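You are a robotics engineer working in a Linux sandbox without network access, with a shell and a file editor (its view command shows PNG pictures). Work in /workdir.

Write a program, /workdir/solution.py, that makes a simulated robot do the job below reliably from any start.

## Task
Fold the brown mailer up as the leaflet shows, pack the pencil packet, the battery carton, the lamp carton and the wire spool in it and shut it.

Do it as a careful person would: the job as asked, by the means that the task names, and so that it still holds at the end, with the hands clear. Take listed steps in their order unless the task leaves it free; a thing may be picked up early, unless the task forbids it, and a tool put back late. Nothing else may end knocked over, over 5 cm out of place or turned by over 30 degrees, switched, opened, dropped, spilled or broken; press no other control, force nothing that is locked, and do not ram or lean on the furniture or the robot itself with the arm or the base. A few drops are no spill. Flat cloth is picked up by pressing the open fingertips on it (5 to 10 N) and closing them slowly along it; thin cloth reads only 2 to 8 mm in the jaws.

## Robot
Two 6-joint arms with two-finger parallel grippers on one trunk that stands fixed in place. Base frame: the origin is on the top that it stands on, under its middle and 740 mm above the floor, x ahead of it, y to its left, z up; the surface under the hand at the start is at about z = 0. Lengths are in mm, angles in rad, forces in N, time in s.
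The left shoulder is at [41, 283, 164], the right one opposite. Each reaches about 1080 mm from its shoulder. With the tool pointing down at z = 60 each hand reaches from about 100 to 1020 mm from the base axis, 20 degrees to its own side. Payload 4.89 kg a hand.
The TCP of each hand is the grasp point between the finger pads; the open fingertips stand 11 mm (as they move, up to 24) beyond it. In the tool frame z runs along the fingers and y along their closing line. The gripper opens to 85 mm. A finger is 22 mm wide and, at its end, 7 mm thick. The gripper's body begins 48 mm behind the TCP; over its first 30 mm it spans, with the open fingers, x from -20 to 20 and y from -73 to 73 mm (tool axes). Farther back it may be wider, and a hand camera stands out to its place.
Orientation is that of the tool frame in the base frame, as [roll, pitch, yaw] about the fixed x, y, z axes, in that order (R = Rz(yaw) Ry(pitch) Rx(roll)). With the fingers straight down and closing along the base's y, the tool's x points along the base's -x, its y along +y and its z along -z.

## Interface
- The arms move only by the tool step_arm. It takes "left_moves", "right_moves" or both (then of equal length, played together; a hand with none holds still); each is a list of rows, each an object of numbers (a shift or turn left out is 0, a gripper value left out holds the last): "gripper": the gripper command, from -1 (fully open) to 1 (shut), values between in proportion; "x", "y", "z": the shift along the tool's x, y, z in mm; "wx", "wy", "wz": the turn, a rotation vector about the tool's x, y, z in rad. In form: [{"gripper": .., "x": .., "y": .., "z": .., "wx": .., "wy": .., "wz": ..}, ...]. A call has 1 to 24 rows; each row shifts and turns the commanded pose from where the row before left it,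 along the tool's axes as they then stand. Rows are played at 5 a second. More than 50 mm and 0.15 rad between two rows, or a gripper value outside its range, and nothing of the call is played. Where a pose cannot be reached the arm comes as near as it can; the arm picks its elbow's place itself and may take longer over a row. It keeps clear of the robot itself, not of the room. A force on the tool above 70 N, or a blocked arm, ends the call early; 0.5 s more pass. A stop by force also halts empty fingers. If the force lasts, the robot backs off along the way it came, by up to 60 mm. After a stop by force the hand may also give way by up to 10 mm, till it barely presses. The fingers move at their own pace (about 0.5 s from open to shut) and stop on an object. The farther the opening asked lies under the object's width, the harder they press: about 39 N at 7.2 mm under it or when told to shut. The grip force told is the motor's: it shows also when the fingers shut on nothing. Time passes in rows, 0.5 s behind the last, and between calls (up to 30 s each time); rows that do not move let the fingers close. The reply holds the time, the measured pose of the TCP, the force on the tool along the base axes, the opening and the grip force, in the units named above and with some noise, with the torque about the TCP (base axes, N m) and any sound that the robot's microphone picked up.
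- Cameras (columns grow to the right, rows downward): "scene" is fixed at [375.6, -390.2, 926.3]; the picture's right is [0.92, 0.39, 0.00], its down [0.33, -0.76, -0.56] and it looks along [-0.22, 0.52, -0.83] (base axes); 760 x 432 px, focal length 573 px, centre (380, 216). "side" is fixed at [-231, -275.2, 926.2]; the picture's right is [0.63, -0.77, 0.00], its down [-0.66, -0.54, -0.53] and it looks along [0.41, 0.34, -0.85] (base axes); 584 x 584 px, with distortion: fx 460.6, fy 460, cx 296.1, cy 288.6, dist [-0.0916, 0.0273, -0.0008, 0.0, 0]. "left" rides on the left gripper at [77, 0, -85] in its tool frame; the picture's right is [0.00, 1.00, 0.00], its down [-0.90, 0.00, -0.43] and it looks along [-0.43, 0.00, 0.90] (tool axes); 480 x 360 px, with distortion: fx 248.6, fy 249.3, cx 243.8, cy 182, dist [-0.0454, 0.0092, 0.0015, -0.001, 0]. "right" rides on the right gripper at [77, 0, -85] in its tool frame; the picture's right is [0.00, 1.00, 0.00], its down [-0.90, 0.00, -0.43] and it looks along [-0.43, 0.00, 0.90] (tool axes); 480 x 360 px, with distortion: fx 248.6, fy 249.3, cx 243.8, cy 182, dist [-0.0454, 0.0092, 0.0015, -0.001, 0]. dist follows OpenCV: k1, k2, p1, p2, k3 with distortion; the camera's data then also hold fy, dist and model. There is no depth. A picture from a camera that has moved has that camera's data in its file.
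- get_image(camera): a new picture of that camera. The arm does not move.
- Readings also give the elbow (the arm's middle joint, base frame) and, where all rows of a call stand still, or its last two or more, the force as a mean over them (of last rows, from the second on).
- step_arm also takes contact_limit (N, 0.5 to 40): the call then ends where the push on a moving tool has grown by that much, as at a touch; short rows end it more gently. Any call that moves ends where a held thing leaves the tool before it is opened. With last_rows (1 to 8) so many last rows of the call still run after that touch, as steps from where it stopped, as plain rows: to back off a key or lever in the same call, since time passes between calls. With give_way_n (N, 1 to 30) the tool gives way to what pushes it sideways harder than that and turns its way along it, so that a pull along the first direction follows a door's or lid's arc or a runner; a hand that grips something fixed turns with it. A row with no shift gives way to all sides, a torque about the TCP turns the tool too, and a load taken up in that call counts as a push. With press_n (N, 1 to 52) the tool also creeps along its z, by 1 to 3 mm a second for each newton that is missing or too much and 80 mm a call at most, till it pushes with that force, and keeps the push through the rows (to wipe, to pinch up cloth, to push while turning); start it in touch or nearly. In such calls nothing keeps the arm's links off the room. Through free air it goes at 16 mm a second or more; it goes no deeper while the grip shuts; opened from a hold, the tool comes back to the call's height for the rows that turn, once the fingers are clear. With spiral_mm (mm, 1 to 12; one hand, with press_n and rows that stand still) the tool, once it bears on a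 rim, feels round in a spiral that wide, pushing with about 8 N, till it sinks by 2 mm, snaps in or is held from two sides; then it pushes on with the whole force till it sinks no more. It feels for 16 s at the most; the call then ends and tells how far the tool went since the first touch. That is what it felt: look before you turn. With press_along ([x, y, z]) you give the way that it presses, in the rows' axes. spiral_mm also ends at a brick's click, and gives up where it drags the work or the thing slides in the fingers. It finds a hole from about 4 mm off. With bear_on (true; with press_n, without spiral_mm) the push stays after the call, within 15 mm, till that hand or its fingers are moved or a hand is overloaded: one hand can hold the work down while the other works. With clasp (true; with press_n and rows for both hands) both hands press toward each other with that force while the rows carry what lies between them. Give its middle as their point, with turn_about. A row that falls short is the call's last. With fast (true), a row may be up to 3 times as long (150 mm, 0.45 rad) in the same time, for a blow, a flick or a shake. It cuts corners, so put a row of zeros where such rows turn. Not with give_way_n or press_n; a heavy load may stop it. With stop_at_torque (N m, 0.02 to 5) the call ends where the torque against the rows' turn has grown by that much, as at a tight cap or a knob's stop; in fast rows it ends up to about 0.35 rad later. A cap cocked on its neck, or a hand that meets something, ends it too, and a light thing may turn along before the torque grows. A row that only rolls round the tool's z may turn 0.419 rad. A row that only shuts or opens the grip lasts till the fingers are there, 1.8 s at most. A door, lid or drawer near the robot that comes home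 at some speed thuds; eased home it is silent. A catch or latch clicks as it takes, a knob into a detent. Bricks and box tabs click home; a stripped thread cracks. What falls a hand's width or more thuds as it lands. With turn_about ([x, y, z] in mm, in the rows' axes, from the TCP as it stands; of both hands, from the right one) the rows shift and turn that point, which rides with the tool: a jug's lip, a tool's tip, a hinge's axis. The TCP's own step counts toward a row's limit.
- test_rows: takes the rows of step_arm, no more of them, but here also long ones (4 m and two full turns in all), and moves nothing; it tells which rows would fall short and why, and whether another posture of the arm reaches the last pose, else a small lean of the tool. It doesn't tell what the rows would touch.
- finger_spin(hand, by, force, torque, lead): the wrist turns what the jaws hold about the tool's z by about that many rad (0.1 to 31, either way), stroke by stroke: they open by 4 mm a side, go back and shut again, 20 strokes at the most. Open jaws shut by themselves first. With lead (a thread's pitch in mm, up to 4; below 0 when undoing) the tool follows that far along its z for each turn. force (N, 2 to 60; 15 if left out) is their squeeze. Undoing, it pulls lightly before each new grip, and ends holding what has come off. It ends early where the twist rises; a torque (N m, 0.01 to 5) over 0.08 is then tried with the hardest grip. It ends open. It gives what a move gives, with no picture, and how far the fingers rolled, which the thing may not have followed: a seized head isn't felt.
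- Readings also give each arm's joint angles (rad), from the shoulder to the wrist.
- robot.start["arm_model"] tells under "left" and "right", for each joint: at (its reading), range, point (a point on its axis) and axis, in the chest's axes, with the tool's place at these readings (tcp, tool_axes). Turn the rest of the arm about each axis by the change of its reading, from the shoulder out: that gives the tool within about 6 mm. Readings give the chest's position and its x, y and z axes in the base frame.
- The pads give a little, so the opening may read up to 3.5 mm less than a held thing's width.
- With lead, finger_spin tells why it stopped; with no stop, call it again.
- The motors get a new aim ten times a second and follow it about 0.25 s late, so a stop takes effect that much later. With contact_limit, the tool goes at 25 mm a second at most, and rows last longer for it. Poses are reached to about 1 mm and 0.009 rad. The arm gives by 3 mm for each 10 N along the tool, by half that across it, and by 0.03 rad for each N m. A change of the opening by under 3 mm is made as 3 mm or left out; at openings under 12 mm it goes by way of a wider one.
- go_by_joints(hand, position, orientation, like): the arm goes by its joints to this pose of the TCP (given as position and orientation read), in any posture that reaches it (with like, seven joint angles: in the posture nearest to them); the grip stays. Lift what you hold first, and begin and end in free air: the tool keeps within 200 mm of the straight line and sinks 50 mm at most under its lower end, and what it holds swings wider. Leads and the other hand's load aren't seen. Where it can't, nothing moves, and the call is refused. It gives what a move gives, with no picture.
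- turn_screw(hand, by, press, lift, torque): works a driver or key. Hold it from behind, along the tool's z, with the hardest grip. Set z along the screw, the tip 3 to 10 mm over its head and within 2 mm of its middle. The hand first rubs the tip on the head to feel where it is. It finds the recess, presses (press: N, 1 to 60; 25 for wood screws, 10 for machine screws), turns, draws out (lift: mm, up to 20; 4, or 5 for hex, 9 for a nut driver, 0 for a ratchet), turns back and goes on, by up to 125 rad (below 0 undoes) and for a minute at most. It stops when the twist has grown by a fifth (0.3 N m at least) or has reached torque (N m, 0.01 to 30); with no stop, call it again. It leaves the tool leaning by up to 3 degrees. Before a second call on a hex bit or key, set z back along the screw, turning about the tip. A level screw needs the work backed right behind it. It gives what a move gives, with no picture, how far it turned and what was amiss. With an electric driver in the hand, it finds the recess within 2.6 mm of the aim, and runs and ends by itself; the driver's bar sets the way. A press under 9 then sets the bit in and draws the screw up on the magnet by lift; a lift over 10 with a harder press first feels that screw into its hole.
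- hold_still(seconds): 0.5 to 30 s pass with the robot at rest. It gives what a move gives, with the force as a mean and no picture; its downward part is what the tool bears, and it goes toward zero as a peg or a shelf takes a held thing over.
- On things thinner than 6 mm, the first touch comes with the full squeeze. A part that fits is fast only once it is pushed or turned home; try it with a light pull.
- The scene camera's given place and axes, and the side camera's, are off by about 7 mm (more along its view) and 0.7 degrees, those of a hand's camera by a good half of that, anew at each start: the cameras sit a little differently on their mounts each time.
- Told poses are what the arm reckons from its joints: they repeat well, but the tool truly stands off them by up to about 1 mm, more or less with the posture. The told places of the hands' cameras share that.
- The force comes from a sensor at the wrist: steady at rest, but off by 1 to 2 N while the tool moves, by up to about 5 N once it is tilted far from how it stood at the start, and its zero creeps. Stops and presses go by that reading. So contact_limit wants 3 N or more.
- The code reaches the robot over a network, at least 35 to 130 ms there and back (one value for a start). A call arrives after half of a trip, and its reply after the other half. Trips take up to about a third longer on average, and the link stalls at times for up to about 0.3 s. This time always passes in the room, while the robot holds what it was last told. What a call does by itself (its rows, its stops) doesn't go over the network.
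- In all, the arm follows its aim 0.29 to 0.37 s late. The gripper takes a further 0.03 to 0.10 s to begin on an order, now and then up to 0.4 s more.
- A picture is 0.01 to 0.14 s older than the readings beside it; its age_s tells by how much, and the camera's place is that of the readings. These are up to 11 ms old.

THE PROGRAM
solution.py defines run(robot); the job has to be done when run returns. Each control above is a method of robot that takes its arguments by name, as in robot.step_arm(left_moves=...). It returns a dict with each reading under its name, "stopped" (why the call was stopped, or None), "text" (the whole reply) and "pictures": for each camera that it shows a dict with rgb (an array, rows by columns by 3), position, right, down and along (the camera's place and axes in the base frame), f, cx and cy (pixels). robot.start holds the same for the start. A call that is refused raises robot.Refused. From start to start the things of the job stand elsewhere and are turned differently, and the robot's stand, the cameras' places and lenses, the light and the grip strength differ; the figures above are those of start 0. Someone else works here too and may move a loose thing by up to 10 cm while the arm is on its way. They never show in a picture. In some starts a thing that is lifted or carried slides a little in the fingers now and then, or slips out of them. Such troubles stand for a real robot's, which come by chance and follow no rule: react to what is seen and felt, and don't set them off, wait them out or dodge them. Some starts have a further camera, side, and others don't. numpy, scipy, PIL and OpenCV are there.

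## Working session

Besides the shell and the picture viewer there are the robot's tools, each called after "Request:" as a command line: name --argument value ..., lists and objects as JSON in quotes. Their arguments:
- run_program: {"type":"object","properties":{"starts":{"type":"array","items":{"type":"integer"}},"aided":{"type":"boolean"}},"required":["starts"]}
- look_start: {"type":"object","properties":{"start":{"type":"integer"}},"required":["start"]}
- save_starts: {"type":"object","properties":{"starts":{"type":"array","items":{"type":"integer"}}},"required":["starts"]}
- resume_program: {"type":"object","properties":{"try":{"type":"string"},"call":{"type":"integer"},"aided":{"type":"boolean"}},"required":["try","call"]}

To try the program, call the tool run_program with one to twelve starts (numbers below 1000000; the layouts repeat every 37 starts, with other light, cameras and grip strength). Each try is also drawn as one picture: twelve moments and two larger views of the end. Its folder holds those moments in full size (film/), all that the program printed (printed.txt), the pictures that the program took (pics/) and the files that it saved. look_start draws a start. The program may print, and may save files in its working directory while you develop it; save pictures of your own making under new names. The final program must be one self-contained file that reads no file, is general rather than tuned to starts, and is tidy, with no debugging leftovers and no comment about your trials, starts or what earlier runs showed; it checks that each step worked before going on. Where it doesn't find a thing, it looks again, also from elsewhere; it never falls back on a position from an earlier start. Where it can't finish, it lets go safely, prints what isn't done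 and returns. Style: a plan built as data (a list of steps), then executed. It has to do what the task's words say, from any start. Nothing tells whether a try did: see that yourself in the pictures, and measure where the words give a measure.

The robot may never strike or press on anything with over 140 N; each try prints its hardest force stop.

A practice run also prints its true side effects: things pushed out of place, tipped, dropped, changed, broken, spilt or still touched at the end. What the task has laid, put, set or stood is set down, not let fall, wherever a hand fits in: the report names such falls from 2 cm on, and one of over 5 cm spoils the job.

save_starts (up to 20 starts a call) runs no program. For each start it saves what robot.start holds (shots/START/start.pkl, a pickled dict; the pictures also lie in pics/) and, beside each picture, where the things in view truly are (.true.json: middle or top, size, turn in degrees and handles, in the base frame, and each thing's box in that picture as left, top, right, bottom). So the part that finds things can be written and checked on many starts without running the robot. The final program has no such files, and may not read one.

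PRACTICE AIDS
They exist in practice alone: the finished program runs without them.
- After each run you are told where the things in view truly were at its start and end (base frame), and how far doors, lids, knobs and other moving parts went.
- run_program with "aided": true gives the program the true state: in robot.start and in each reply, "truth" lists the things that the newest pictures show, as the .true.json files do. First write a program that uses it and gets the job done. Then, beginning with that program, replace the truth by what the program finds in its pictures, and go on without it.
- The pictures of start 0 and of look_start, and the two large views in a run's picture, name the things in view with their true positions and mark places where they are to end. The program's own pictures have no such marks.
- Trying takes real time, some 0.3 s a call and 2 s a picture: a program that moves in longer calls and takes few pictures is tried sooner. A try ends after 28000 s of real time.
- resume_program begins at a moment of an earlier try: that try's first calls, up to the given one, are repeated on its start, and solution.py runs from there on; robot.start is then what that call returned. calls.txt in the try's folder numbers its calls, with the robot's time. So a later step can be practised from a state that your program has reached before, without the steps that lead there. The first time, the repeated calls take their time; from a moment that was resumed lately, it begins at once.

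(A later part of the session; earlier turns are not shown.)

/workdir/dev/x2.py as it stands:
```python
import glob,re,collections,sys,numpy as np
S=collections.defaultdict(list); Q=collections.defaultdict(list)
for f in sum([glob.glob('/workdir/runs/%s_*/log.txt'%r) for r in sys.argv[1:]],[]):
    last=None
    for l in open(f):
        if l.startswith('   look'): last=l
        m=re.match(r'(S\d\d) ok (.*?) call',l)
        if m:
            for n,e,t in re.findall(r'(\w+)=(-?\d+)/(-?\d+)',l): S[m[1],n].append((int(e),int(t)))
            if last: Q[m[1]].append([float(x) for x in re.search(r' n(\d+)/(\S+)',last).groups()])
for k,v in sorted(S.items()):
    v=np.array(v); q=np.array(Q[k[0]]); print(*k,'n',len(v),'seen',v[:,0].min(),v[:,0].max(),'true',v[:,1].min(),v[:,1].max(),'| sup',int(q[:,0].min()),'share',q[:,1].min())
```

Request:
run_program --starts '[24,111,112,113,114,115,116,117]' --aided true

```text
start 24: the program ran to its end; ended at 991 s after 566 calls; force stops 0; side effects: none; picture: runs/114_start24/film.png
truly, at the start (base frame, mm): brown mailer middle [50.0, 235.0, 2.0], turned -91.0 degrees; pencil packet middle [219.0, -148.0, 13.0], turned -87.0 degrees; brown mailer inside top [54.0, 235.0, 3.0], turned -91.0 degrees; battery carton middle [157.0, -135.0, 14.0], turned -95.0 degrees; lamp carton middle [94.0, -157.0, 13.0], turned -84.0 degrees; wire spool middle [29.0, -139.0, 14.0], turned -90.0 degrees; mailer leaflet middle [530.0, 81.0, 133.0], turned -90.0 degrees; brown mailer tuck flap middle [315.0, 232.0, 2.0], turned to -0.0 degrees (shut 90.0, open 0.0); tower deck middle [554.0, 413.0, 702.0], turned -90.0 degrees; locking disc middle [475.0, -73.0, 696.0], turned -90.0 degrees; brown mailer left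 lid wing middle [231.0, 343.0, 2.0], turned to 0.0 degrees (shut 90.0, open 0.0); spindle cap middle [475.0, -131.0, 700.0], turned 90.0 degrees; rotor hub middle [475.0, -15.0, 701.0], turned -90.0 degrees; spacer sleeve middle [545.0, 325.0, 712.0], turned -90.0 degrees; wind scoop middle [589.0, -78.0, 713.0], turned -1.0 degrees; spacer sleeve middle [600.0, 325.0, 712.0], turned -90.0 degrees
truly, at the end (base frame, mm): brown mailer middle [275.0, 104.0, 2.0], turned -97.0 degrees; pencil packet middle [286.0, 161.0, 12.0], turned -4.0 degrees; battery carton middle [296.0, 46.0, 13.0], turned 3.0 degrees; wire spool middle [247.0, 81.0, 13.0], turned -109.0 degrees; brown mailer right wall top middle [264.0, 9.0, 65.0], turned to 84.9 degrees (shut 90.0, open 0.0); brown mailer left wall top middle [286.0, 198.0, 65.0], turned to 87.9 degrees (shut 90.0, open 0.0); brown mailer right back ear middle [296.0, 5.0, 31.0], turned to 89.5 degrees (shut 90.0, open 0.0); brown mailer right lid wing middle [266.0, 17.0, 39.0], turned to 89.5 degrees (shut 90.0, open 0.0); brown mailer right outer wall middle [264.0, 6.0, 33.0], turned to 89.6 degrees (shut 90.0, open 0.0); brown mailer right inner wall middle [265.0, 13.0, 34.0], turned to 94.4 degrees (shut 90.0, open 0.0); brown mailer left outer wall middle [287.0, 201.0, 33.0], turned to 89.6 degrees (shut 90.0, open 0.0); brown mailer left lid wing middle [286.0, 190.0, 39.0], turned to 89.5 degrees (shut 90.0, open 0.0); brown mailer left inner wall middle [286.0, 194.0, 34.0], turned to 91.5 degrees (shut 90.0, open 0.0); brown mailer right front ear middle [231.0, 13.0, 32.0], turned to 89.5 degrees (shut 90.0, open 0.0); brown mailer left front ear middle [253.0, 202.0, 32.0], turned to 89.5 degrees (shut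 90.0, open 0.0); brown mailer lid middle [276.0, 104.0, 62.0], turned to 91.2 degrees (shut 90.0, open 0.0)
truly, parts that move: brown mailer tuck flap turns from 90 (shut) to 0 (open) degrees: -0 at the start, -42 to 116.9 on the way, 88.4 at the end; brown mailer left lid wing turns from 90 (shut) to 0 (open) degrees: 0 at the start, -1 to 172 on the way, 89.5 at the end; brown mailer lid turns from 90 (shut) to 0 (open) degrees: -0 at the start, -58.8 to 91.2 on the way, 91.2 at the end; brown mailer right lid wing turns from 90 (shut) to 0 (open) degrees: 0 at the start, -1.5 to 172 on the way, 89.5 at the end; brown mailer back wall turns from 90 (shut) to 0 (open) degrees: -0 at the start, -0.1 to 147.5 on the way, 91.1 at the end; brown mailer right back ear turns from 90 (shut) to 0 (open) degrees: 0 at the start, -27.4 to 159.8 on the way, 89.5 at the end; brown mailer right outer wall turns from 90 (shut) to 0 (open) degrees: -0 at the start, -0.1 to 97.5 on the way, 89.6 at the end; brown mailer right wall top turns from 90 (shut) to 0 (open) degrees: 0 at the start, -0.2 to 88.2 on the way, 84.9 at the end
While trying to pack the pencil packet: the fingers could not get round the pencil packet; the pencil packet is not in the box.

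start 111: the program ran to its end; ended at 863 s after 541 calls; force stops 0; side effects: none; picture: runs/114_start111/film.png
truly, at the start (base frame, mm): brown mailer middle [96.0, 219.0, 2.0], turned -126.0 degrees; pencil packet middle [222.0, -148.0, 13.0], turned -87.0 degrees; brown mailer inside top [99.0, 216.0, 3.0], turned -126.0 degrees; battery carton middle [160.0, -137.0, 14.0], turned -95.0 degrees; lamp carton middle [97.0, -159.0, 13.0], turned -84.0 degrees; wire spool middle [32.0, -142.0, 14.0], turned -90.0 degrees; mailer leaflet middle [535.0, 141.0, 133.0], turned -93.0 degrees; calculator middle [620.0, -475.0, 10.0], turned -102.0 degrees; grey work board middle [555.0, 155.0, 700.0], turned -90.0 degrees; orange t-shirt middle [359.0, -441.0, 39.0], its own corners (two of the hem, then the upper outer ends) [[419.0, -417.0, 5.0], [368.0, -464.0, 5.0], [251.0, -431.0, 5.0], [334.0, -402.0, 5.0]], the middle of its top edge [343.0, -419.0, 80.0], 17% lying open; brown mailer left lid wing middle [307.0, 202.0, 2.0], turned to 0.0 degrees (shut 90.0, open 0.0); shirt tub middle [340.0, -455.0, 35.0], turned 0.0 degrees; brown mailer left back ear middle [240.0, 264.0, 2.0], turned to 0.0 degrees (shut 90.0, open 0.0); brown mailer tuck flap middle [311.0, 63.0, 2.0], turned to -0.0 degrees (shut 90.0, open 0.0)
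truly, at the end (base frame, mm): brown mailer middle [275.0, 100.0, 2.0], turned -96.0 degrees; pencil packet middle [285.0, 158.0, 12.0], turned -4.0 degrees; brown mailer inside top [278.0, 99.0, 3.0], turned -96.0 degrees; battery carton middle [292.0, 42.0, 13.0], turned 0.0 degrees; lamp carton middle [297.0, 101.0, 12.0], turned -6.0 degrees; wire spool middle [246.0, 75.0, 13.0], turned -108.0 degrees; brown mailer right wall top middle [264.0, 5.0, 65.0], turned to 83.3 degrees (shut 90.0, open 0.0); brown mailer left wall top middle [285.0, 194.0, 65.0], turned to 86.2 degrees (shut 90.0, open 0.0); brown mailer right back ear middle [296.0, 1.0, 31.0], turned to 89.5 degrees (shut 90.0, open 0.0); brown mailer right lid wing middle [265.0, 13.0, 39.0], turned to 89.1 degrees (shut 90.0, open 0.0); brown mailer right outer wall middle [263.0, 2.0, 33.0], turned to 89.6 degrees (shut 90.0, open 0.0); brown mailer right inner wall middle [264.0, 9.0, 34.0], turned to 96.0 degrees (shut 90.0, open 0.0); brown mailer left back ear middle [317.0, 190.0, 31.0], turned to 89.5 degrees (shut 90.0, open 0.0); brown mailer left outer wall middle [286.0, 197.0, 33.0], turned to 89.6 degrees (shut 90.0, open 0.0); brown mailer left lid wing middle [285.0, 186.0, 39.0], turned to 89.1 degrees (shut 90.0, open 0.0); brown mailer left inner wall middle [285.0, 190.0, 34.0], turned to 93.2 degrees (shut 90.0, open 0.0)
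truly, parts that move: brown mailer left lid wing turns from 90 (shut) to 0 (open) degrees: 0 at the start, -0.7 to 172 on the way, 89.1 at the end; brown mailer left back ear turns from 90 (shut) to 0 (open) degrees: 0 at the start, -26.2 to 172 on the way, 89.5 at the end; brown mailer tuck flap turns from 90 (shut) to 0 (open) degrees: -0 at the start, -41.8 to 117.4 on the way, 88.3 at the end; brown mailer lid turns from 90 (shut) to 0 (open) degrees: -0 at the start, -58.6 to 91.3 on the way, 91.3 at the end; brown mailer left inner wall turns from 90 (shut) to 0 (open) degrees: 0 at the start, 0 to 125.6 on the way, 93.2 at the end; brown mailer left wall top turns from 90 (shut) to 0 (open) degrees: 0 at the start, -0.2 to 87.8 on the way, 86.2 at the end; brown mailer left outer wall turns from 90 (shut) to 0 (open) degrees: -0 at the start, -0 to 90.5 on the way, 89.6 at the end; brown mailer back wall turns from 90 (shut) to 0 (open) degrees: -0 at the start, -0 to 147.1 on the way, 91 at the end

start 112: the program ran to its end; ended at 926 s after 542 calls; force stops 0; side effects: none; picture: runs/114_start112/film.png
truly, at the start (base frame, mm): brown mailer middle [79.0, 240.0, 2.0], turned -80.0 degrees; pencil packet middle [220.0, -180.0, 13.0], turned -87.0 degrees; brown mailer inside top [83.0, 241.0, 3.0], turned -80.0 degrees; battery carton middle [158.0, -168.0, 14.0], turned -95.0 degrees; lamp carton middle [95.0, -191.0, 13.0], turned -84.0 degrees; wire spool middle [30.0, -173.0, 14.0], turned -90.0 degrees; mailer leaflet middle [534.0, 112.0, 133.0], turned -86.0 degrees; calculator middle [620.0, -475.0, 10.0], turned -102.0 degrees; orange t-shirt middle [359.0, -441.0, 39.0], its own corners (two of the hem, then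 the upper outer ends) [[419.0, -417.0, 5.0], [368.0, -464.0, 5.0], [251.0, -431.0, 5.0], [334.0, -402.0, 5.0]], the middle of its top edge [343.0, -419.0, 80.0], 17% lying open; shirt tub middle [340.0, -455.0, 35.0], turned 0.0 degrees; brown mailer tuck flap middle [339.0, 288.0, 2.0], turned to -0.0 degrees (shut 90.0, open 0.0); grey work board middle [555.0, 155.0, 700.0], turned -90.0 degrees; spacer sleeve middle [545.0, 325.0, 712.0], turned -90.0 degrees; tower deck middle [554.0, 413.0, 702.0], turned -90.0 degrees; spacer sleeve middle [490.0, 325.0, 712.0], turned -90.0 degrees; tower base middle [555.0, 155.0, 708.0], turned -90.0 degrees
truly, at the end (base frame, mm): brown mailer middle [277.0, 105.0, 2.0], turned -97.0 degrees; pencil packet middle [288.0, 163.0, 12.0], turned -6.0 degrees; battery carton middle [294.0, 48.0, 13.0], turned 0.0 degrees; brown mailer right wall top middle [265.0, 10.0, 65.0], turned to 84.1 degrees (shut 90.0, open 0.0); brown mailer left wall top middle [289.0, 199.0, 65.0], turned to 85.9 degrees (shut 90.0, open 0.0); brown mailer right lid wing middle [267.0, 18.0, 39.0], turned to 89.1 degrees (shut 90.0, open 0.0); brown mailer right outer wall middle [265.0, 7.0, 33.0], turned to 89.6 degrees (shut 90.0, open 0.0); brown mailer right inner wall middle [266.0, 14.0, 34.0], turned to 95.2 degrees (shut 90.0, open 0.0); brown mailer left outer wall middle [289.0, 202.0, 33.0], turned to 89.6 degrees (shut 90.0, open 0.0); brown mailer left lid wing middle [288.0, 191.0, 39.0], turned to 89.1 degrees (shut 90.0, open 0.0); brown mailer left inner wall middle [288.0, 195.0, 34.0], turned to 93.4 degrees (shut 90.0, open 0.0); brown mailer right front ear middle [232.0, 14.0, 32.0], turned to 89.5 degrees (shut 90.0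, open 0.0); brown mailer left front ear middle [256.0, 203.0, 32.0], turned to 89.5 degrees (shut 90.0, open 0.0); brown mailer lid middle [277.0, 105.0, 62.0], turned to 91.1 degrees (shut 90.0, open 0.0); brown mailer back wall middle [335.0, 97.0, 33.0], turned to 91.2 degrees (shut 90.0, open 0.0); brown mailer tuck flap middle [221.0, 112.0, 32.0], turned to 88.5 degrees (shut 90.0, open 0.0)
truly, parts that move: brown mailer tuck flap turns from 90 (shut) to 0 (open) degrees: -0 at the start, -41.6 to 117.5 on the way, 88.5 at the end; brown mailer lid turns from 90 (shut) to 0 (open) degrees: -0 at the start, -60 to 91.1 on the way, 91.1 at the end; brown mailer right lid wing turns from 90 (shut) to 0 (open) degrees: 0 at the start, -1.8 to 172 on the way, 89.1 at the end; brown mailer left lid wing turns from 90 (shut) to 0 (open) degrees: 0 at the start, -0.7 to 172 on the way, 89.1 at the end; brown mailer back wall turns from 90 (shut) to 0 (open) degrees: -0 at the start, -0.1 to 147.4 on the way, 91.2 at the end; brown mailer right back ear turns from 90 (shut) to 0 (open) degrees: 0 at the start, -27 to 160.4 on the way, 89.5 at the end; brown mailer right outer wall turns from 90 (shut) to 0 (open) degrees: -0 at the start, -0.1 to 97.9 on the way, 89.6 at the end; brown mailer right wall top turns from 90 (shut) to 0 (open) degrees: 0 at the start, -0.1 to 87.5 on the way, 84.1 at the end

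start 113: the program ran to its end; ended at 939 s after 539 calls; force stops 0; side effects: none; picture: runs/114_start113/film.png
truly, at the start (base frame, mm): brown mailer middle [158.0, 210.0, 2.0], turned -99.0 degrees; pencil packet middle [211.0, -168.0, 13.0], turned -87.0 degrees; brown mailer inside top [162.0, 209.0, 3.0], turned -99.0 degrees; battery carton middle [149.0, -156.0, 14.0], turned -95.0 degrees; lamp carton middle [86.0, -178.0, 13.0], turned -84.0 degrees; wire spool middle [21.0, -159.0, 14.0], turned -90.0 degrees; mailer leaflet middle [551.0, 135.0, 133.0], turned -109.0 degrees; calculator middle [620.0, -475.0, 10.0], turned -102.0 degrees; brown mailer tuck flap middle [420.0, 169.0, 2.0], turned to -0.0 degrees (shut 90.0, open 0.0); brown mailer left lid wing middle [353.0, 291.0, 2.0], turned to 0.0 degrees (shut 90.0, open 0.0); orange t-shirt middle [359.0, -441.0, 39.0], its own corners (two of the hem, then the upper outer ends) [[419.0, -417.0, 5.0], [368.0, -464.0, 5.0], [251.0, -430.0, 5.0], [334.0, -402.0, 5.0]], the middle of its top edge [343.0, -419.0, 80.0], 17% lying open; grey work board middle [555.0, 155.0, 700.0], turned -90.0 degrees; brown mailer lid middle [335.0, 182.0, 2.0], turned to -0.0 degrees (shut 90.0, open 0.0); tower base middle [555.0, 155.0, 708.0], turned -90.0 degrees; spacer sleeve middle [545.0, 325.0, 712.0], turned -90.0 degrees; spacer sleeve middle [600.0, 325.0, 712.0], turned -90.0 degrees
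truly, at the end (base frame, mm): brown mailer middle [274.0, 105.0, 2.0], turned -97.0 degrees; pencil packet middle [285.0, 159.0, 12.0], turned -6.0 degrees; brown mailer inside top [278.0, 104.0, 3.0], turned -97.0 degrees; battery carton middle [292.0, 48.0, 13.0], turned 0.0 degrees; lamp carton middle [295.0, 104.0, 12.0], turned -7.0 degrees; wire spool middle [243.0, 79.0, 13.0], turned -109.0 degrees; brown mailer right wall top middle [263.0, 10.0, 65.0], turned to 83.2 degrees (shut 90.0, open 0.0); brown mailer left wall top middle [285.0, 199.0, 65.0], turned to 87.2 degrees (shut 90.0, open 0.0); brown mailer right back ear middle [295.0, 7.0, 31.0], turned to 89.5 degrees (shut 90.0, open 0.0); brown mailer right lid wing middle [264.0, 18.0, 39.0], turned to 89.1 degrees (shut 90.0, open 0.0); brown mailer right outer wall middle [262.0, 7.0, 33.0], turned to 89.6 degrees (shut 90.0, open 0.0); brown mailer right inner wall middle [263.0, 14.0, 34.0], turned to 96.1 degrees (shut 90.0, open 0.0); brown mailer left back ear middle [317.0, 195.0, 31.0], turned to 89.5 degrees (shut 90.0, open 0.0); brown mailer left outer wall middle [286.0, 203.0, 33.0], turned to 89.6 degrees (shut 90.0, open 0.0); brown mailer left lid wing middle [285.0, 191.0, 39.0], turned to 89.3 degrees (shut 90.0, open 0.0); brown mailer left inner wall middle [285.0, 196.0, 34.0], turned to 92.1 degrees (shut 90.0, open 0.0)
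truly, parts that move: brown mailer tuck flap turns from 90 (shut) to 0 (open) degrees: -0 at the start, -42.4 to 116.9 on the way, 88.4 at the end; brown mailer left lid wing turns from 90 (shut) to 0 (open) degrees: 0 at the start, -0.8 to 172 on the way, 89.3 at the end; brown mailer lid turns from 90 (shut) to 0 (open) degrees: -0 at the start, -59.7 to 91.2 on the way, 91.2 at the end; brown mailer left back ear turns from 90 (shut) to 0 (open) degrees: 0 at the start, -27.3 to 172 on the way, 89.5 at the end; brown mailer back wall turns from 90 (shut) to 0 (open) degrees: -0 at the start, -0.1 to 147.4 on the way, 91.1 at the end; brown mailer right lid wing turns from 90 (shut) to 0 (open) degrees: 0 at the start, -2.2 to 172 on the way, 89.1 at the end; brown mailer left outer wall turns from 90 (shut) to 0 (open) degrees: -0 at the start, -0 to 90.5 on the way, 89.6 at the end; brown mailer left wall top turns from 90 (shut) to 0 (open) degrees: 0 at the start, -0.2 to 88.8 on the way, 87.2 at the end

start 114: the program ran to its end; ended at 883 s after 540 calls; force stops 0; side effects: none; picture: runs/114_start114/film.png
truly, at the start (base frame, mm): brown mailer middle [104.0, 230.0, 2.0], turned -104.0 degrees; pencil packet middle [215.0, -165.0, 13.0], turned -87.0 degrees; brown mailer inside top [107.0, 229.0, 3.0], turned -104.0 degrees; battery carton middle [153.0, -153.0, 14.0], turned -95.0 degrees; lamp carton middle [90.0, -175.0, 13.0], turned -84.0 degrees; wire spool middle [25.0, -157.0, 14.0], turned -90.0 degrees; mailer leaflet middle [594.0, 144.0, 133.0], turned -99.0 degrees; brown mailer tuck flap middle [361.0, 167.0, 2.0], turned to -0.0 degrees (shut 90.0, open 0.0); calculator middle [620.0, -475.0, 10.0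], turned -102.0 degrees; brown mailer left lid wing middle [305.0, 294.0, 2.0], turned to 0.0 degrees (shut 90.0, open 0.0); brown mailer lid middle [278.0, 187.0, 2.0], turned to -0.0 degrees (shut 90.0, open 0.0); brown mailer right lid wing middle [252.0, 80.0, 2.0], turned to 0.0 degrees (shut 90.0, open 0.0); orange t-shirt middle [359.0, -441.0, 39.0], its own corners (two of the hem, then the upper outer ends) [[419.0, -417.0, 5.0], [368.0, -464.0, 5.0], [251.0, -430.0, 5.0], [334.0, -402.0, 5.0]], the middle of its top edge [343.0, -419.0, 80.0], 17% lying open; grey work board middle [555.0, 155.0, 700.0], turned -90.0 degrees; brown mailer left back ear middle [219.0, 327.0, 2.0], turned to 0.0 degrees (shut 90.0, open 0.0); brown mailer back wall middle [192.0, 209.0, 2.0], turned to -0.0 degrees (shut 90.0, open 0.0)
truly, at the end (base frame, mm): brown mailer middle [273.0, 106.0, 2.0], turned -97.0 degrees; pencil packet middle [285.0, 161.0, 12.0], turned -7.0 degrees; brown mailer inside top [277.0, 105.0, 3.0], turned -97.0 degrees; battery carton middle [289.0, 48.0, 13.0], turned 0.0 degrees; lamp carton middle [291.0, 106.0, 12.0], turned -8.0 degrees; wire spool middle [239.0, 81.0, 13.0], turned -109.0 degrees; brown mailer right wall top middle [261.0, 11.0, 65.0], turned to 85.7 degrees (shut 90.0, open 0.0); brown mailer left wall top middle [284.0, 200.0, 65.0], turned to 88.2 degrees (shut 90.0, open 0.0); brown mailer right back ear middle [293.0, 7.0, 31.0], turned to 89.5 degrees (shut 90.0, open 0.0); brown mailer right lid wing middle [263.0, 19.0, 39.0], turned to 89.1 degrees (shut 90.0, open 0.0); brown mailer right outer wall middle [261.0, 8.0, 33.0], turned to 89.6 degrees (shut 90.0, open 0.0); brown mailer right inner wall middle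 [262.0, 15.0, 34.0], turned to 93.6 degrees (shut 90.0, open 0.0); brown mailer left back ear middle [316.0, 196.0, 31.0], turned to 89.5 degrees (shut 90.0, open 0.0); brown mailer left outer wall middle [285.0, 203.0, 33.0], turned to 89.6 degrees (shut 90.0, open 0.0); brown mailer left lid wing middle [284.0, 192.0, 39.0], turned to 89.1 degrees (shut 90.0, open 0.0); brown mailer left inner wall middle [284.0, 196.0, 34.0], turned to 91.2 degrees (shut 90.0, open 0.0)
truly, parts that move: brown mailer tuck flap turns from 90 (shut) to 0 (open) degrees: -0 at the start, -42.2 to 117.1 on the way, 88.5 at the end; brown mailer left lid wing turns from 90 (shut) to 0 (open) degrees: 0 at the start, -1 to 172 on the way, 89.1 at the end; brown mailer lid turns from 90 (shut) to 0 (open) degrees: -0 at the start, -59 to 91.1 on the way, 91.1 at the end; brown mailer right lid wing turns from 90 (shut) to 0 (open) degrees: 0 at the start, 0 to 172 on the way, 89.1 at the end; brown mailer left back ear turns from 90 (shut) to 0 (open) degrees: 0 at the start, -26.6 to 172 on the way, 89.5 at the end; brown mailer back wall turns from 90 (shut) to 0 (open) degrees: -0 at the start, -0 to 147.3 on the way, 91.2 at the end; brown mailer left outer wall turns from 90 (shut) to 0 (open) degrees: -0 at the start, -0 to 90.6 on the way, 89.6 at the end; brown mailer right back ear turns from 90 (shut) to 0 (open) degrees: 0 at the start, -26.6 to 159.4 on the way, 89.5 at the end

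start 115: the program ran to its end; ended at 931 s after 539 calls; force stops 0; side effects: none; picture: runs/114_start115/film.png
truly, at the start (base frame, mm): brown mailer middle [49.0, 176.0, 2.0], turned -128.0 degrees; pencil packet middle [215.0, -165.0, 13.0], turned -87.0 degrees; brown mailer inside top [52.0, 174.0, 3.0], turned -128.0 degrees; battery carton middle [153.0, -153.0, 14.0], turned -95.0 degrees; lamp carton middle [90.0, -175.0, 13.0], turned -84.0 degrees; wire spool middle [25.0, -157.0, 14.0], turned -90.0 degrees; mailer leaflet middle [619.0, 70.0, 133.0], turned -91.0 degrees; calculator middle [620.0, -475.0, 10.0], turned -102.0 degrees; orange t-shirt middle [359.0, -441.0, 39.0], its own corners (two of the hem, then the upper outer ends) [[419.0, -417.0, 5.0], [368.0, -464.0, 5.0], [251.0, -430.0, 5.0], [334.0, -402.0, 5.0]], the middle of its top edge [343.0, -419.0, 80.0], 17% lying open; shirt tub middle [340.0, -455.0, 35.0], turned 0.0 degrees; grey work board middle [555.0, 155.0, 700.0], turned -90.0 degrees; tower base middle [555.0, 155.0, 708.0], turned -90.0 degrees; small generator middle [475.0, 43.0, 723.0], turned 90.0 degrees; brown mailer left lid wing middle [259.0, 151.0, 2.0], turned to 0.0 degrees (shut 90.0, open 0.0)
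truly, at the end (base frame, mm): brown mailer middle [276.0, 101.0, 2.0], turned -96.0 degrees; pencil packet middle [287.0, 158.0, 12.0], turned -5.0 degrees; brown mailer inside top [280.0, 100.0, 3.0], turned -96.0 degrees; battery carton middle [295.0, 42.0, 13.0], turned 1.0 degrees; lamp carton middle [298.0, 104.0, 12.0], turned -6.0 degrees; wire spool middle [249.0, 77.0, 13.0], turned -108.0 degrees; brown mailer right wall top middle [266.0, 6.0, 65.0], turned to 83.6 degrees (shut 90.0, open 0.0); brown mailer left wall top middle [286.0, 195.0, 64.0], turned to 92.5 degrees (shut 90.0, open 0.0); brown mailer right back ear middle [298.0, 3.0, 31.0], turned to 89.5 degrees (shut 90.0, open 0.0); brown mailer right lid wing middle [268.0, 14.0, 39.0], turned to 89.1 degrees (shut 90.0, open 0.0); brown mailer right outer wall middle [266.0, 3.0, 33.0], turned to 89.6 degrees (shut 90.0, open 0.0); brown mailer right inner wall middle [267.0, 10.0, 34.0], turned to 95.8 degrees (shut 90.0, open 0.0); brown mailer left back ear middle [318.0, 192.0, 31.0], turned to 89.5 degrees (shut 90.0, open 0.0); brown mailer left outer wall middle [287.0, 199.0, 33.0], turned to 89.6 degrees (shut 90.0, open 0.0); brown mailer left lid wing middle [286.0, 187.0, 39.0], turned to 89.3 degrees (shut 90.0, open 0.0); brown mailer left inner wall middle [286.0, 192.0, 33.0], turned to 86.8 degrees (shut 90.0, open 0.0)
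truly, parts that move: brown mailer left lid wing turns from 90 (shut) to 0 (open) degrees: 0 at the start, -0.8 to 172 on the way, 89.3 at the end; brown mailer tuck flap turns from 90 (shut) to 0 (open) degrees: -0 at the start, -42 to 117 on the way, 88.4 at the end; brown mailer left back ear turns from 90 (shut) to 0 (open) degrees: 0 at the start, -27.4 to 172 on the way, 89.5 at the end; brown mailer left inner wall turns from 90 (shut) to 0 (open) degrees: 0 at the start, 0 to 108.6 on the way, 86.8 at the end; brown mailer left wall top turns from 90 (shut) to 0 (open) degrees: 0 at the start, -0.1 to 96.7 on the way, 92.5 at the end; brown mailer left outer wall turns from 90 (shut) to 0 (open) degrees: -0 at the start, -0 to 90.4 on the way, 89.6 at the end; brown mailer lid turns from 90 (shut) to 0 (open) degrees: -0 at the start, -59.6 to 91.2 on the way, 91.2 at the end; brown mailer back wall turns from 90 (shut) to 0 (open) degrees: -0 at the start, -0.1 to 147.4 on the way, 91.1 at the end

start 116: the program ran to its end; ended at 862 s after 528 calls; force stops 0; side effects: none; picture: runs/114_start116/film.png
truly, at the start (base frame, mm): brown mailer middle [92.0, 197.0, 2.0], turned -116.0 degrees; pencil packet middle [227.0, -154.0, 13.0], turned -87.0 degrees; brown mailer inside top [96.0, 195.0, 3.0], turned -116.0 degrees; battery carton middle [165.0, -142.0, 14.0], turned -95.0 degrees; lamp carton middle [102.0, -164.0, 13.0], turned -84.0 degrees; wire spool middle [37.0, -146.0, 14.0], turned -90.0 degrees; mailer leaflet middle [536.0, 100.0, 133.0], turned -81.0 degrees; orange t-shirt middle [359.0, -441.0, 39.0], its own corners (two of the hem, then the upper outer ends) [[419.0, -417.0, 5.0], [368.0, -464.0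, 5.0], [251.0, -431.0, 5.0], [334.0, -402.0, 5.0]], the middle of its top edge [343.0, -419.0, 80.0], 17% lying open; shirt tub middle [340.0, -455.0, 35.0], turned 0.0 degrees; calculator middle [620.0, -475.0, 10.0], turned -102.0 degrees
truly, at the end (base frame, mm): brown mailer middle [276.0, 104.0, 2.0], turned -97.0 degrees; pencil packet middle [284.0, 160.0, 12.0], turned 1.0 degrees; brown mailer inside top [280.0, 104.0, 3.0], turned -97.0 degrees; battery carton middle [295.0, 46.0, 13.0], turned 2.0 degrees; lamp carton middle [297.0, 108.0, 12.0], turned -7.0 degrees; wire spool middle [246.0, 78.0, 13.0], turned -109.0 degrees; brown mailer right wall top middle [265.0, 9.0, 65.0], turned to 85.2 degrees (shut 90.0, open 0.0); brown mailer left wall top middle [287.0, 199.0, 64.0], turned to 93.3 degrees (shut 90.0, open 0.0); brown mailer right back ear middle [297.0, 6.0, 31.0], turned to 89.5 degrees (shut 90.0, open 0.0); brown mailer right lid wing middle [266.0, 17.0, 39.0], turned to 89.1 degrees (shut 90.0, open 0.0); brown mailer right outer wall middle [264.0, 6.0, 33.0], turned to 89.6 degrees (shut 90.0, open 0.0); brown mailer right inner wall middle [265.0, 13.0, 34.0], turned to 94.1 degrees (shut 90.0, open 0.0); brown mailer left back ear middle [319.0, 195.0, 31.0], turned to 89.5 degrees (shut 90.0, open 0.0); brown mailer left outer wall middle [287.0, 202.0, 33.0], turned to 89.6 degrees (shut 90.0, open 0.0); brown mailer left lid wing middle [287.0, 191.0, 39.0], turned to 89.0 degrees (shut 90.0, open 0.0); brown mailer left inner wall middle [287.0, 195.0, 33.0], turned to 86.1 degrees (shut 90.0, open 0.0)
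truly, parts that move: brown mailer left lid wing turns from 90 (shut) to 0 (open) degrees: 0 at the start, -0.6 to 172 on the way, 89 at the end; brown mailer tuck flap turns from 90 (shut) to 0 (open) degrees: -0 at the start, -41.9 to 116.9 on the way, 88.4 at the end; brown mailer left back ear turns from 90 (shut) to 0 (open) degrees: 0 at the start, -26 to 172 on the way, 89.5 at the end; brown mailer lid turns from 90 (shut) to 0 (open) degrees: -0 at the start, -58.5 to 91.2 on the way, 91.2 at the end; brown mailer right lid wing turns from 90 (shut) to 0 (open) degrees: 0 at the start, -0.6 to 172 on the way, 89.1 at the end; brown mailer back wall turns from 90 (shut) to 0 (open) degrees: -0 at the start, -0 to 147.1 on the way, 91.1 at the end; brown mailer left inner wall turns from 90 (shut) to 0 (open) degrees: 0 at the start, 0 to 109.4 on the way, 86.1 at the end; brown mailer left wall top turns from 90 (shut) to 0 (open) degrees: 0 at the start, 0 to 98.5 on the way, 93.3 at the end

start 117: the program ran to its end; ended at 918 s after 538 calls; force stops 0; side effects: none; picture: runs/114_start117/film.png
truly, at the start (base frame, mm): brown mailer middle [85.0, 191.0, 2.0], turned -104.0 degrees; pencil packet middle [226.0, -149.0, 13.0], turned -86.0 degrees; brown mailer inside top [89.0, 190.0, 3.0], turned -104.0 degrees; battery carton middle [164.0, -138.0, 14.0], turned -94.0 degrees; lamp carton middle [101.0, -161.0, 13.0], turned -83.0 degrees; wire spool middle [36.0, -144.0, 14.0], turned -89.0 degrees; mailer leaflet middle [541.0, 78.0, 133.0], turned -79.0 degrees; calculator middle [620.0, -475.0, 10.0], turned -102.0 degrees; orange t-shirt middle [359.0, -441.0, 39.0], its own corners (two of the hem, then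 the upper outer ends) [[419.0, -417.0, 5.0], [368.0, -464.0, 5.0], [251.0, -430.0, 5.0], [334.0, -402.0, 5.0]], the middle of its top edge [343.0, -419.0, 80.0], 17% lying open; shirt tub middle [340.0, -455.0, 35.0], turned 0.0 degrees; brown mailer tuck flap middle [342.0, 129.0, 2.0], turned to -0.0 degrees (shut 90.0, open 0.0); brown mailer left lid wing middle [286.0, 256.0, 2.0], turned to 0.0 degrees (shut 90.0, open 0.0); grey work board middle [555.0, 155.0, 700.0], turned -90.0 degrees; brown mailer lid middle [259.0, 149.0, 2.0], turned to -0.0 degrees (shut 90.0, open 0.0); brown mailer left back ear middle [200.0, 288.0, 2.0], turned to 0.0 degrees (shut 90.0, open 0.0)
truly, at the end (base frame, mm): brown mailer middle [275.0, 101.0, 2.0], turned -96.0 degrees; pencil packet middle [282.0, 156.0, 12.0], turned -2.0 degrees; brown mailer inside top [279.0, 100.0, 3.0], turned -96.0 degrees; battery carton middle [294.0, 41.0, 13.0], turned 2.0 degrees; lamp carton middle [294.0, 93.0, 12.0], turned -6.0 degrees; wire spool middle [240.0, 75.0, 13.0], turned -107.0 degrees; brown mailer right wall top middle [265.0, 6.0, 65.0], turned to 86.0 degrees (shut 90.0, open 0.0); brown mailer left wall top middle [285.0, 195.0, 64.0], turned to 93.3 degrees (shut 90.0, open 0.0); brown mailer right back ear middle [297.0, 3.0, 31.0], turned to 89.5 degrees (shut 90.0, open 0.0); brown mailer right lid wing middle [266.0, 14.0, 39.0], turned to 89.1 degrees (shut 90.0, open 0.0); brown mailer right outer wall middle [264.0, 3.0, 33.0], turned to 89.6 degrees (shut 90.0, open 0.0); brown mailer right inner wall middle [265.0, 10.0, 34.0], turned to 93.3 degrees (shut 90.0, open 0.0); brown mailer left back ear middle [317.0, 192.0, 31.0], turned to 89.5 degrees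 (shut 90.0, open 0.0); brown mailer left outer wall middle [285.0, 199.0, 33.0], turned to 89.6 degrees (shut 90.0, open 0.0); brown mailer left lid wing middle [285.0, 187.0, 39.0], turned to 89.2 degrees (shut 90.0, open 0.0); brown mailer left inner wall middle [284.0, 191.0, 33.0], turned to 86.0 degrees (shut 90.0, open 0.0)
truly, parts that move: brown mailer tuck flap turns from 90 (shut) to 0 (open) degrees: -0 at the start, -41.8 to 117.5 on the way, 88.3 at the end; brown mailer left lid wing turns from 90 (shut) to 0 (open) degrees: 0 at the start, -0.7 to 172 on the way, 89.2 at the end; brown mailer lid turns from 90 (shut) to 0 (open) degrees: -0 at the start, -59.1 to 91.3 on the way, 91.3 at the end; brown mailer left back ear turns from 90 (shut) to 0 (open) degrees: 0 at the start, -24.5 to 172 on the way, 89.5 at the end; brown mailer right lid wing turns from 90 (shut) to 0 (open) degrees: 0 at the start, 0 to 172 on the way, 89.1 at the end; brown mailer back wall turns from 90 (shut) to 0 (open) degrees: -0 at the start, -0 to 146.6 on the way, 91 at the end; brown mailer left outer wall turns from 90 (shut) to 0 (open) degrees: -0 at the start, -0.1 to 90.4 on the way, 89.6 at the end; brown mailer right back ear turns from 90 (shut) to 0 (open) degrees: 0 at the start, -24.5 to 159.6 on the way, 89.5 at the end
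```

```bash
cd /workdir/dev && ./T 12 'TROUBLE|FAULT|FAILED' 200; python3 x2.py 114 2>&1 | tail -40
```

```text
== 114_start111
== 114_start112
== 114_start113
== 114_start114
== 114_start115
== 114_start116
== 114_start117
== 114_start24
TROUBLE 371 the fingers could not get round the pencil packet [('pack', 1257), ('take', 1245)] clock: 679.4
FAULT ['the fingers could not get round the pencil packet']
FAULT ['the pencil packet is not in the box']
S02 tf n 8 seen 47 51 true 48 50 | sup 109 share 0.66
S03 bw n 8 seen 31 33 true 32 34 | sup 135 share 0.67
S03 l n 8 seen 37 39 true 37 37 | sup 135 share 0.67
S03 tf n 8 seen 4 5 true 6 6 | sup 135 share 0.67
S04 bw n 8 seen 68 71 true 69 70 | sup 131 share 0.64
S04 l n 8 seen -9 -5 true -8 -6 | sup 131 share 0.64
S04 rbe n 8 seen -12 -10 true -13 -11 | sup 131 share 0.64
S04 tf n 8 seen -1 0 true 0 1 | sup 131 share 0.64
S06 fw n 8 seen 76 77 true 75 76 | sup 141 share 0.79
S07 rfe n 8 seen 77 79 true 81 82 | sup 133 share 0.81
S08 rbe n 2 seen 81 81 true 82 82 | sup 155 share 0.88
S09 lfe n 8 seen 79 81 true 82 83 | sup 130 share 0.78
S10 lbe n 8 seen 79 87 true 80 82 | sup 144 share 0.83
S11 rwt n 8 seen 90 90 true 85 88 | sup 112 share 0.88
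S21 rw n 8 seen 83 85 true 89 90 | sup 167 share 0.81
S22 lw n 8 seen 79 81 true 89 90 | sup 172 share 0.82
S23 l n 8 seen -17 -16 true -16 -15 | sup 168 share 0.69
S23 tf n 8 seen 59 61 true 59 59 | sup 168 share 0.69
S24 l n 8 seen 78 79 true 89 90 | sup 325 share 0.95
S25 l n 8 seen 90 90 true 91 91 | sup 265 share 0.79
```

```bash
cd /workdir/dev && cat mk; wc -l motion.py sight.py steps.py plan.py
```

```text
#!/bin/bash
# mk final | mk dev [RUN_startS sNN [until]] [< extra code]
cd /workdir/dev
if [ "$1" = final ]; then cat motion.py sight.py steps.py plan.py > ../solution.py; else
{ cat motion.py sight.py steps.py plan.py devjob.py; echo; echo 'BEFORE = None'; [ -f extra.py ] && cat extra.py; echo; echo 'def run(robot):'
if [ -n "$2" ]; then echo "    dev_run(robot, '$(cat ../runs/$2*/$3.state)', ${4:-None}, BEFORE)"; grep "^S${3:1}" ../runs/$2*/log.txt >&2; else echo "    dev_run(robot, None, ${UNTIL:-None}, BEFORE)"; fi; } > ../solution.py; fi
python3 -m pyflakes ../solution.py 2>/dev/null | head; python3 -c "exec(open('/workdir/solution.py').read())"
  282 motion.py
  426 sight.py
  724 steps.py
  106 plan.py
 1538 total
```

```bash
cd /workdir/dev && ./mk final && cp ../solution.py old/final_v3.py && wc ../solution.py && grep -n -i -E 'truth|open\(|pickle|debug|start [0-9]|run [0-9]' ../solution.py | head
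```

```text
 1538  8926 70764 ../solution.py
```

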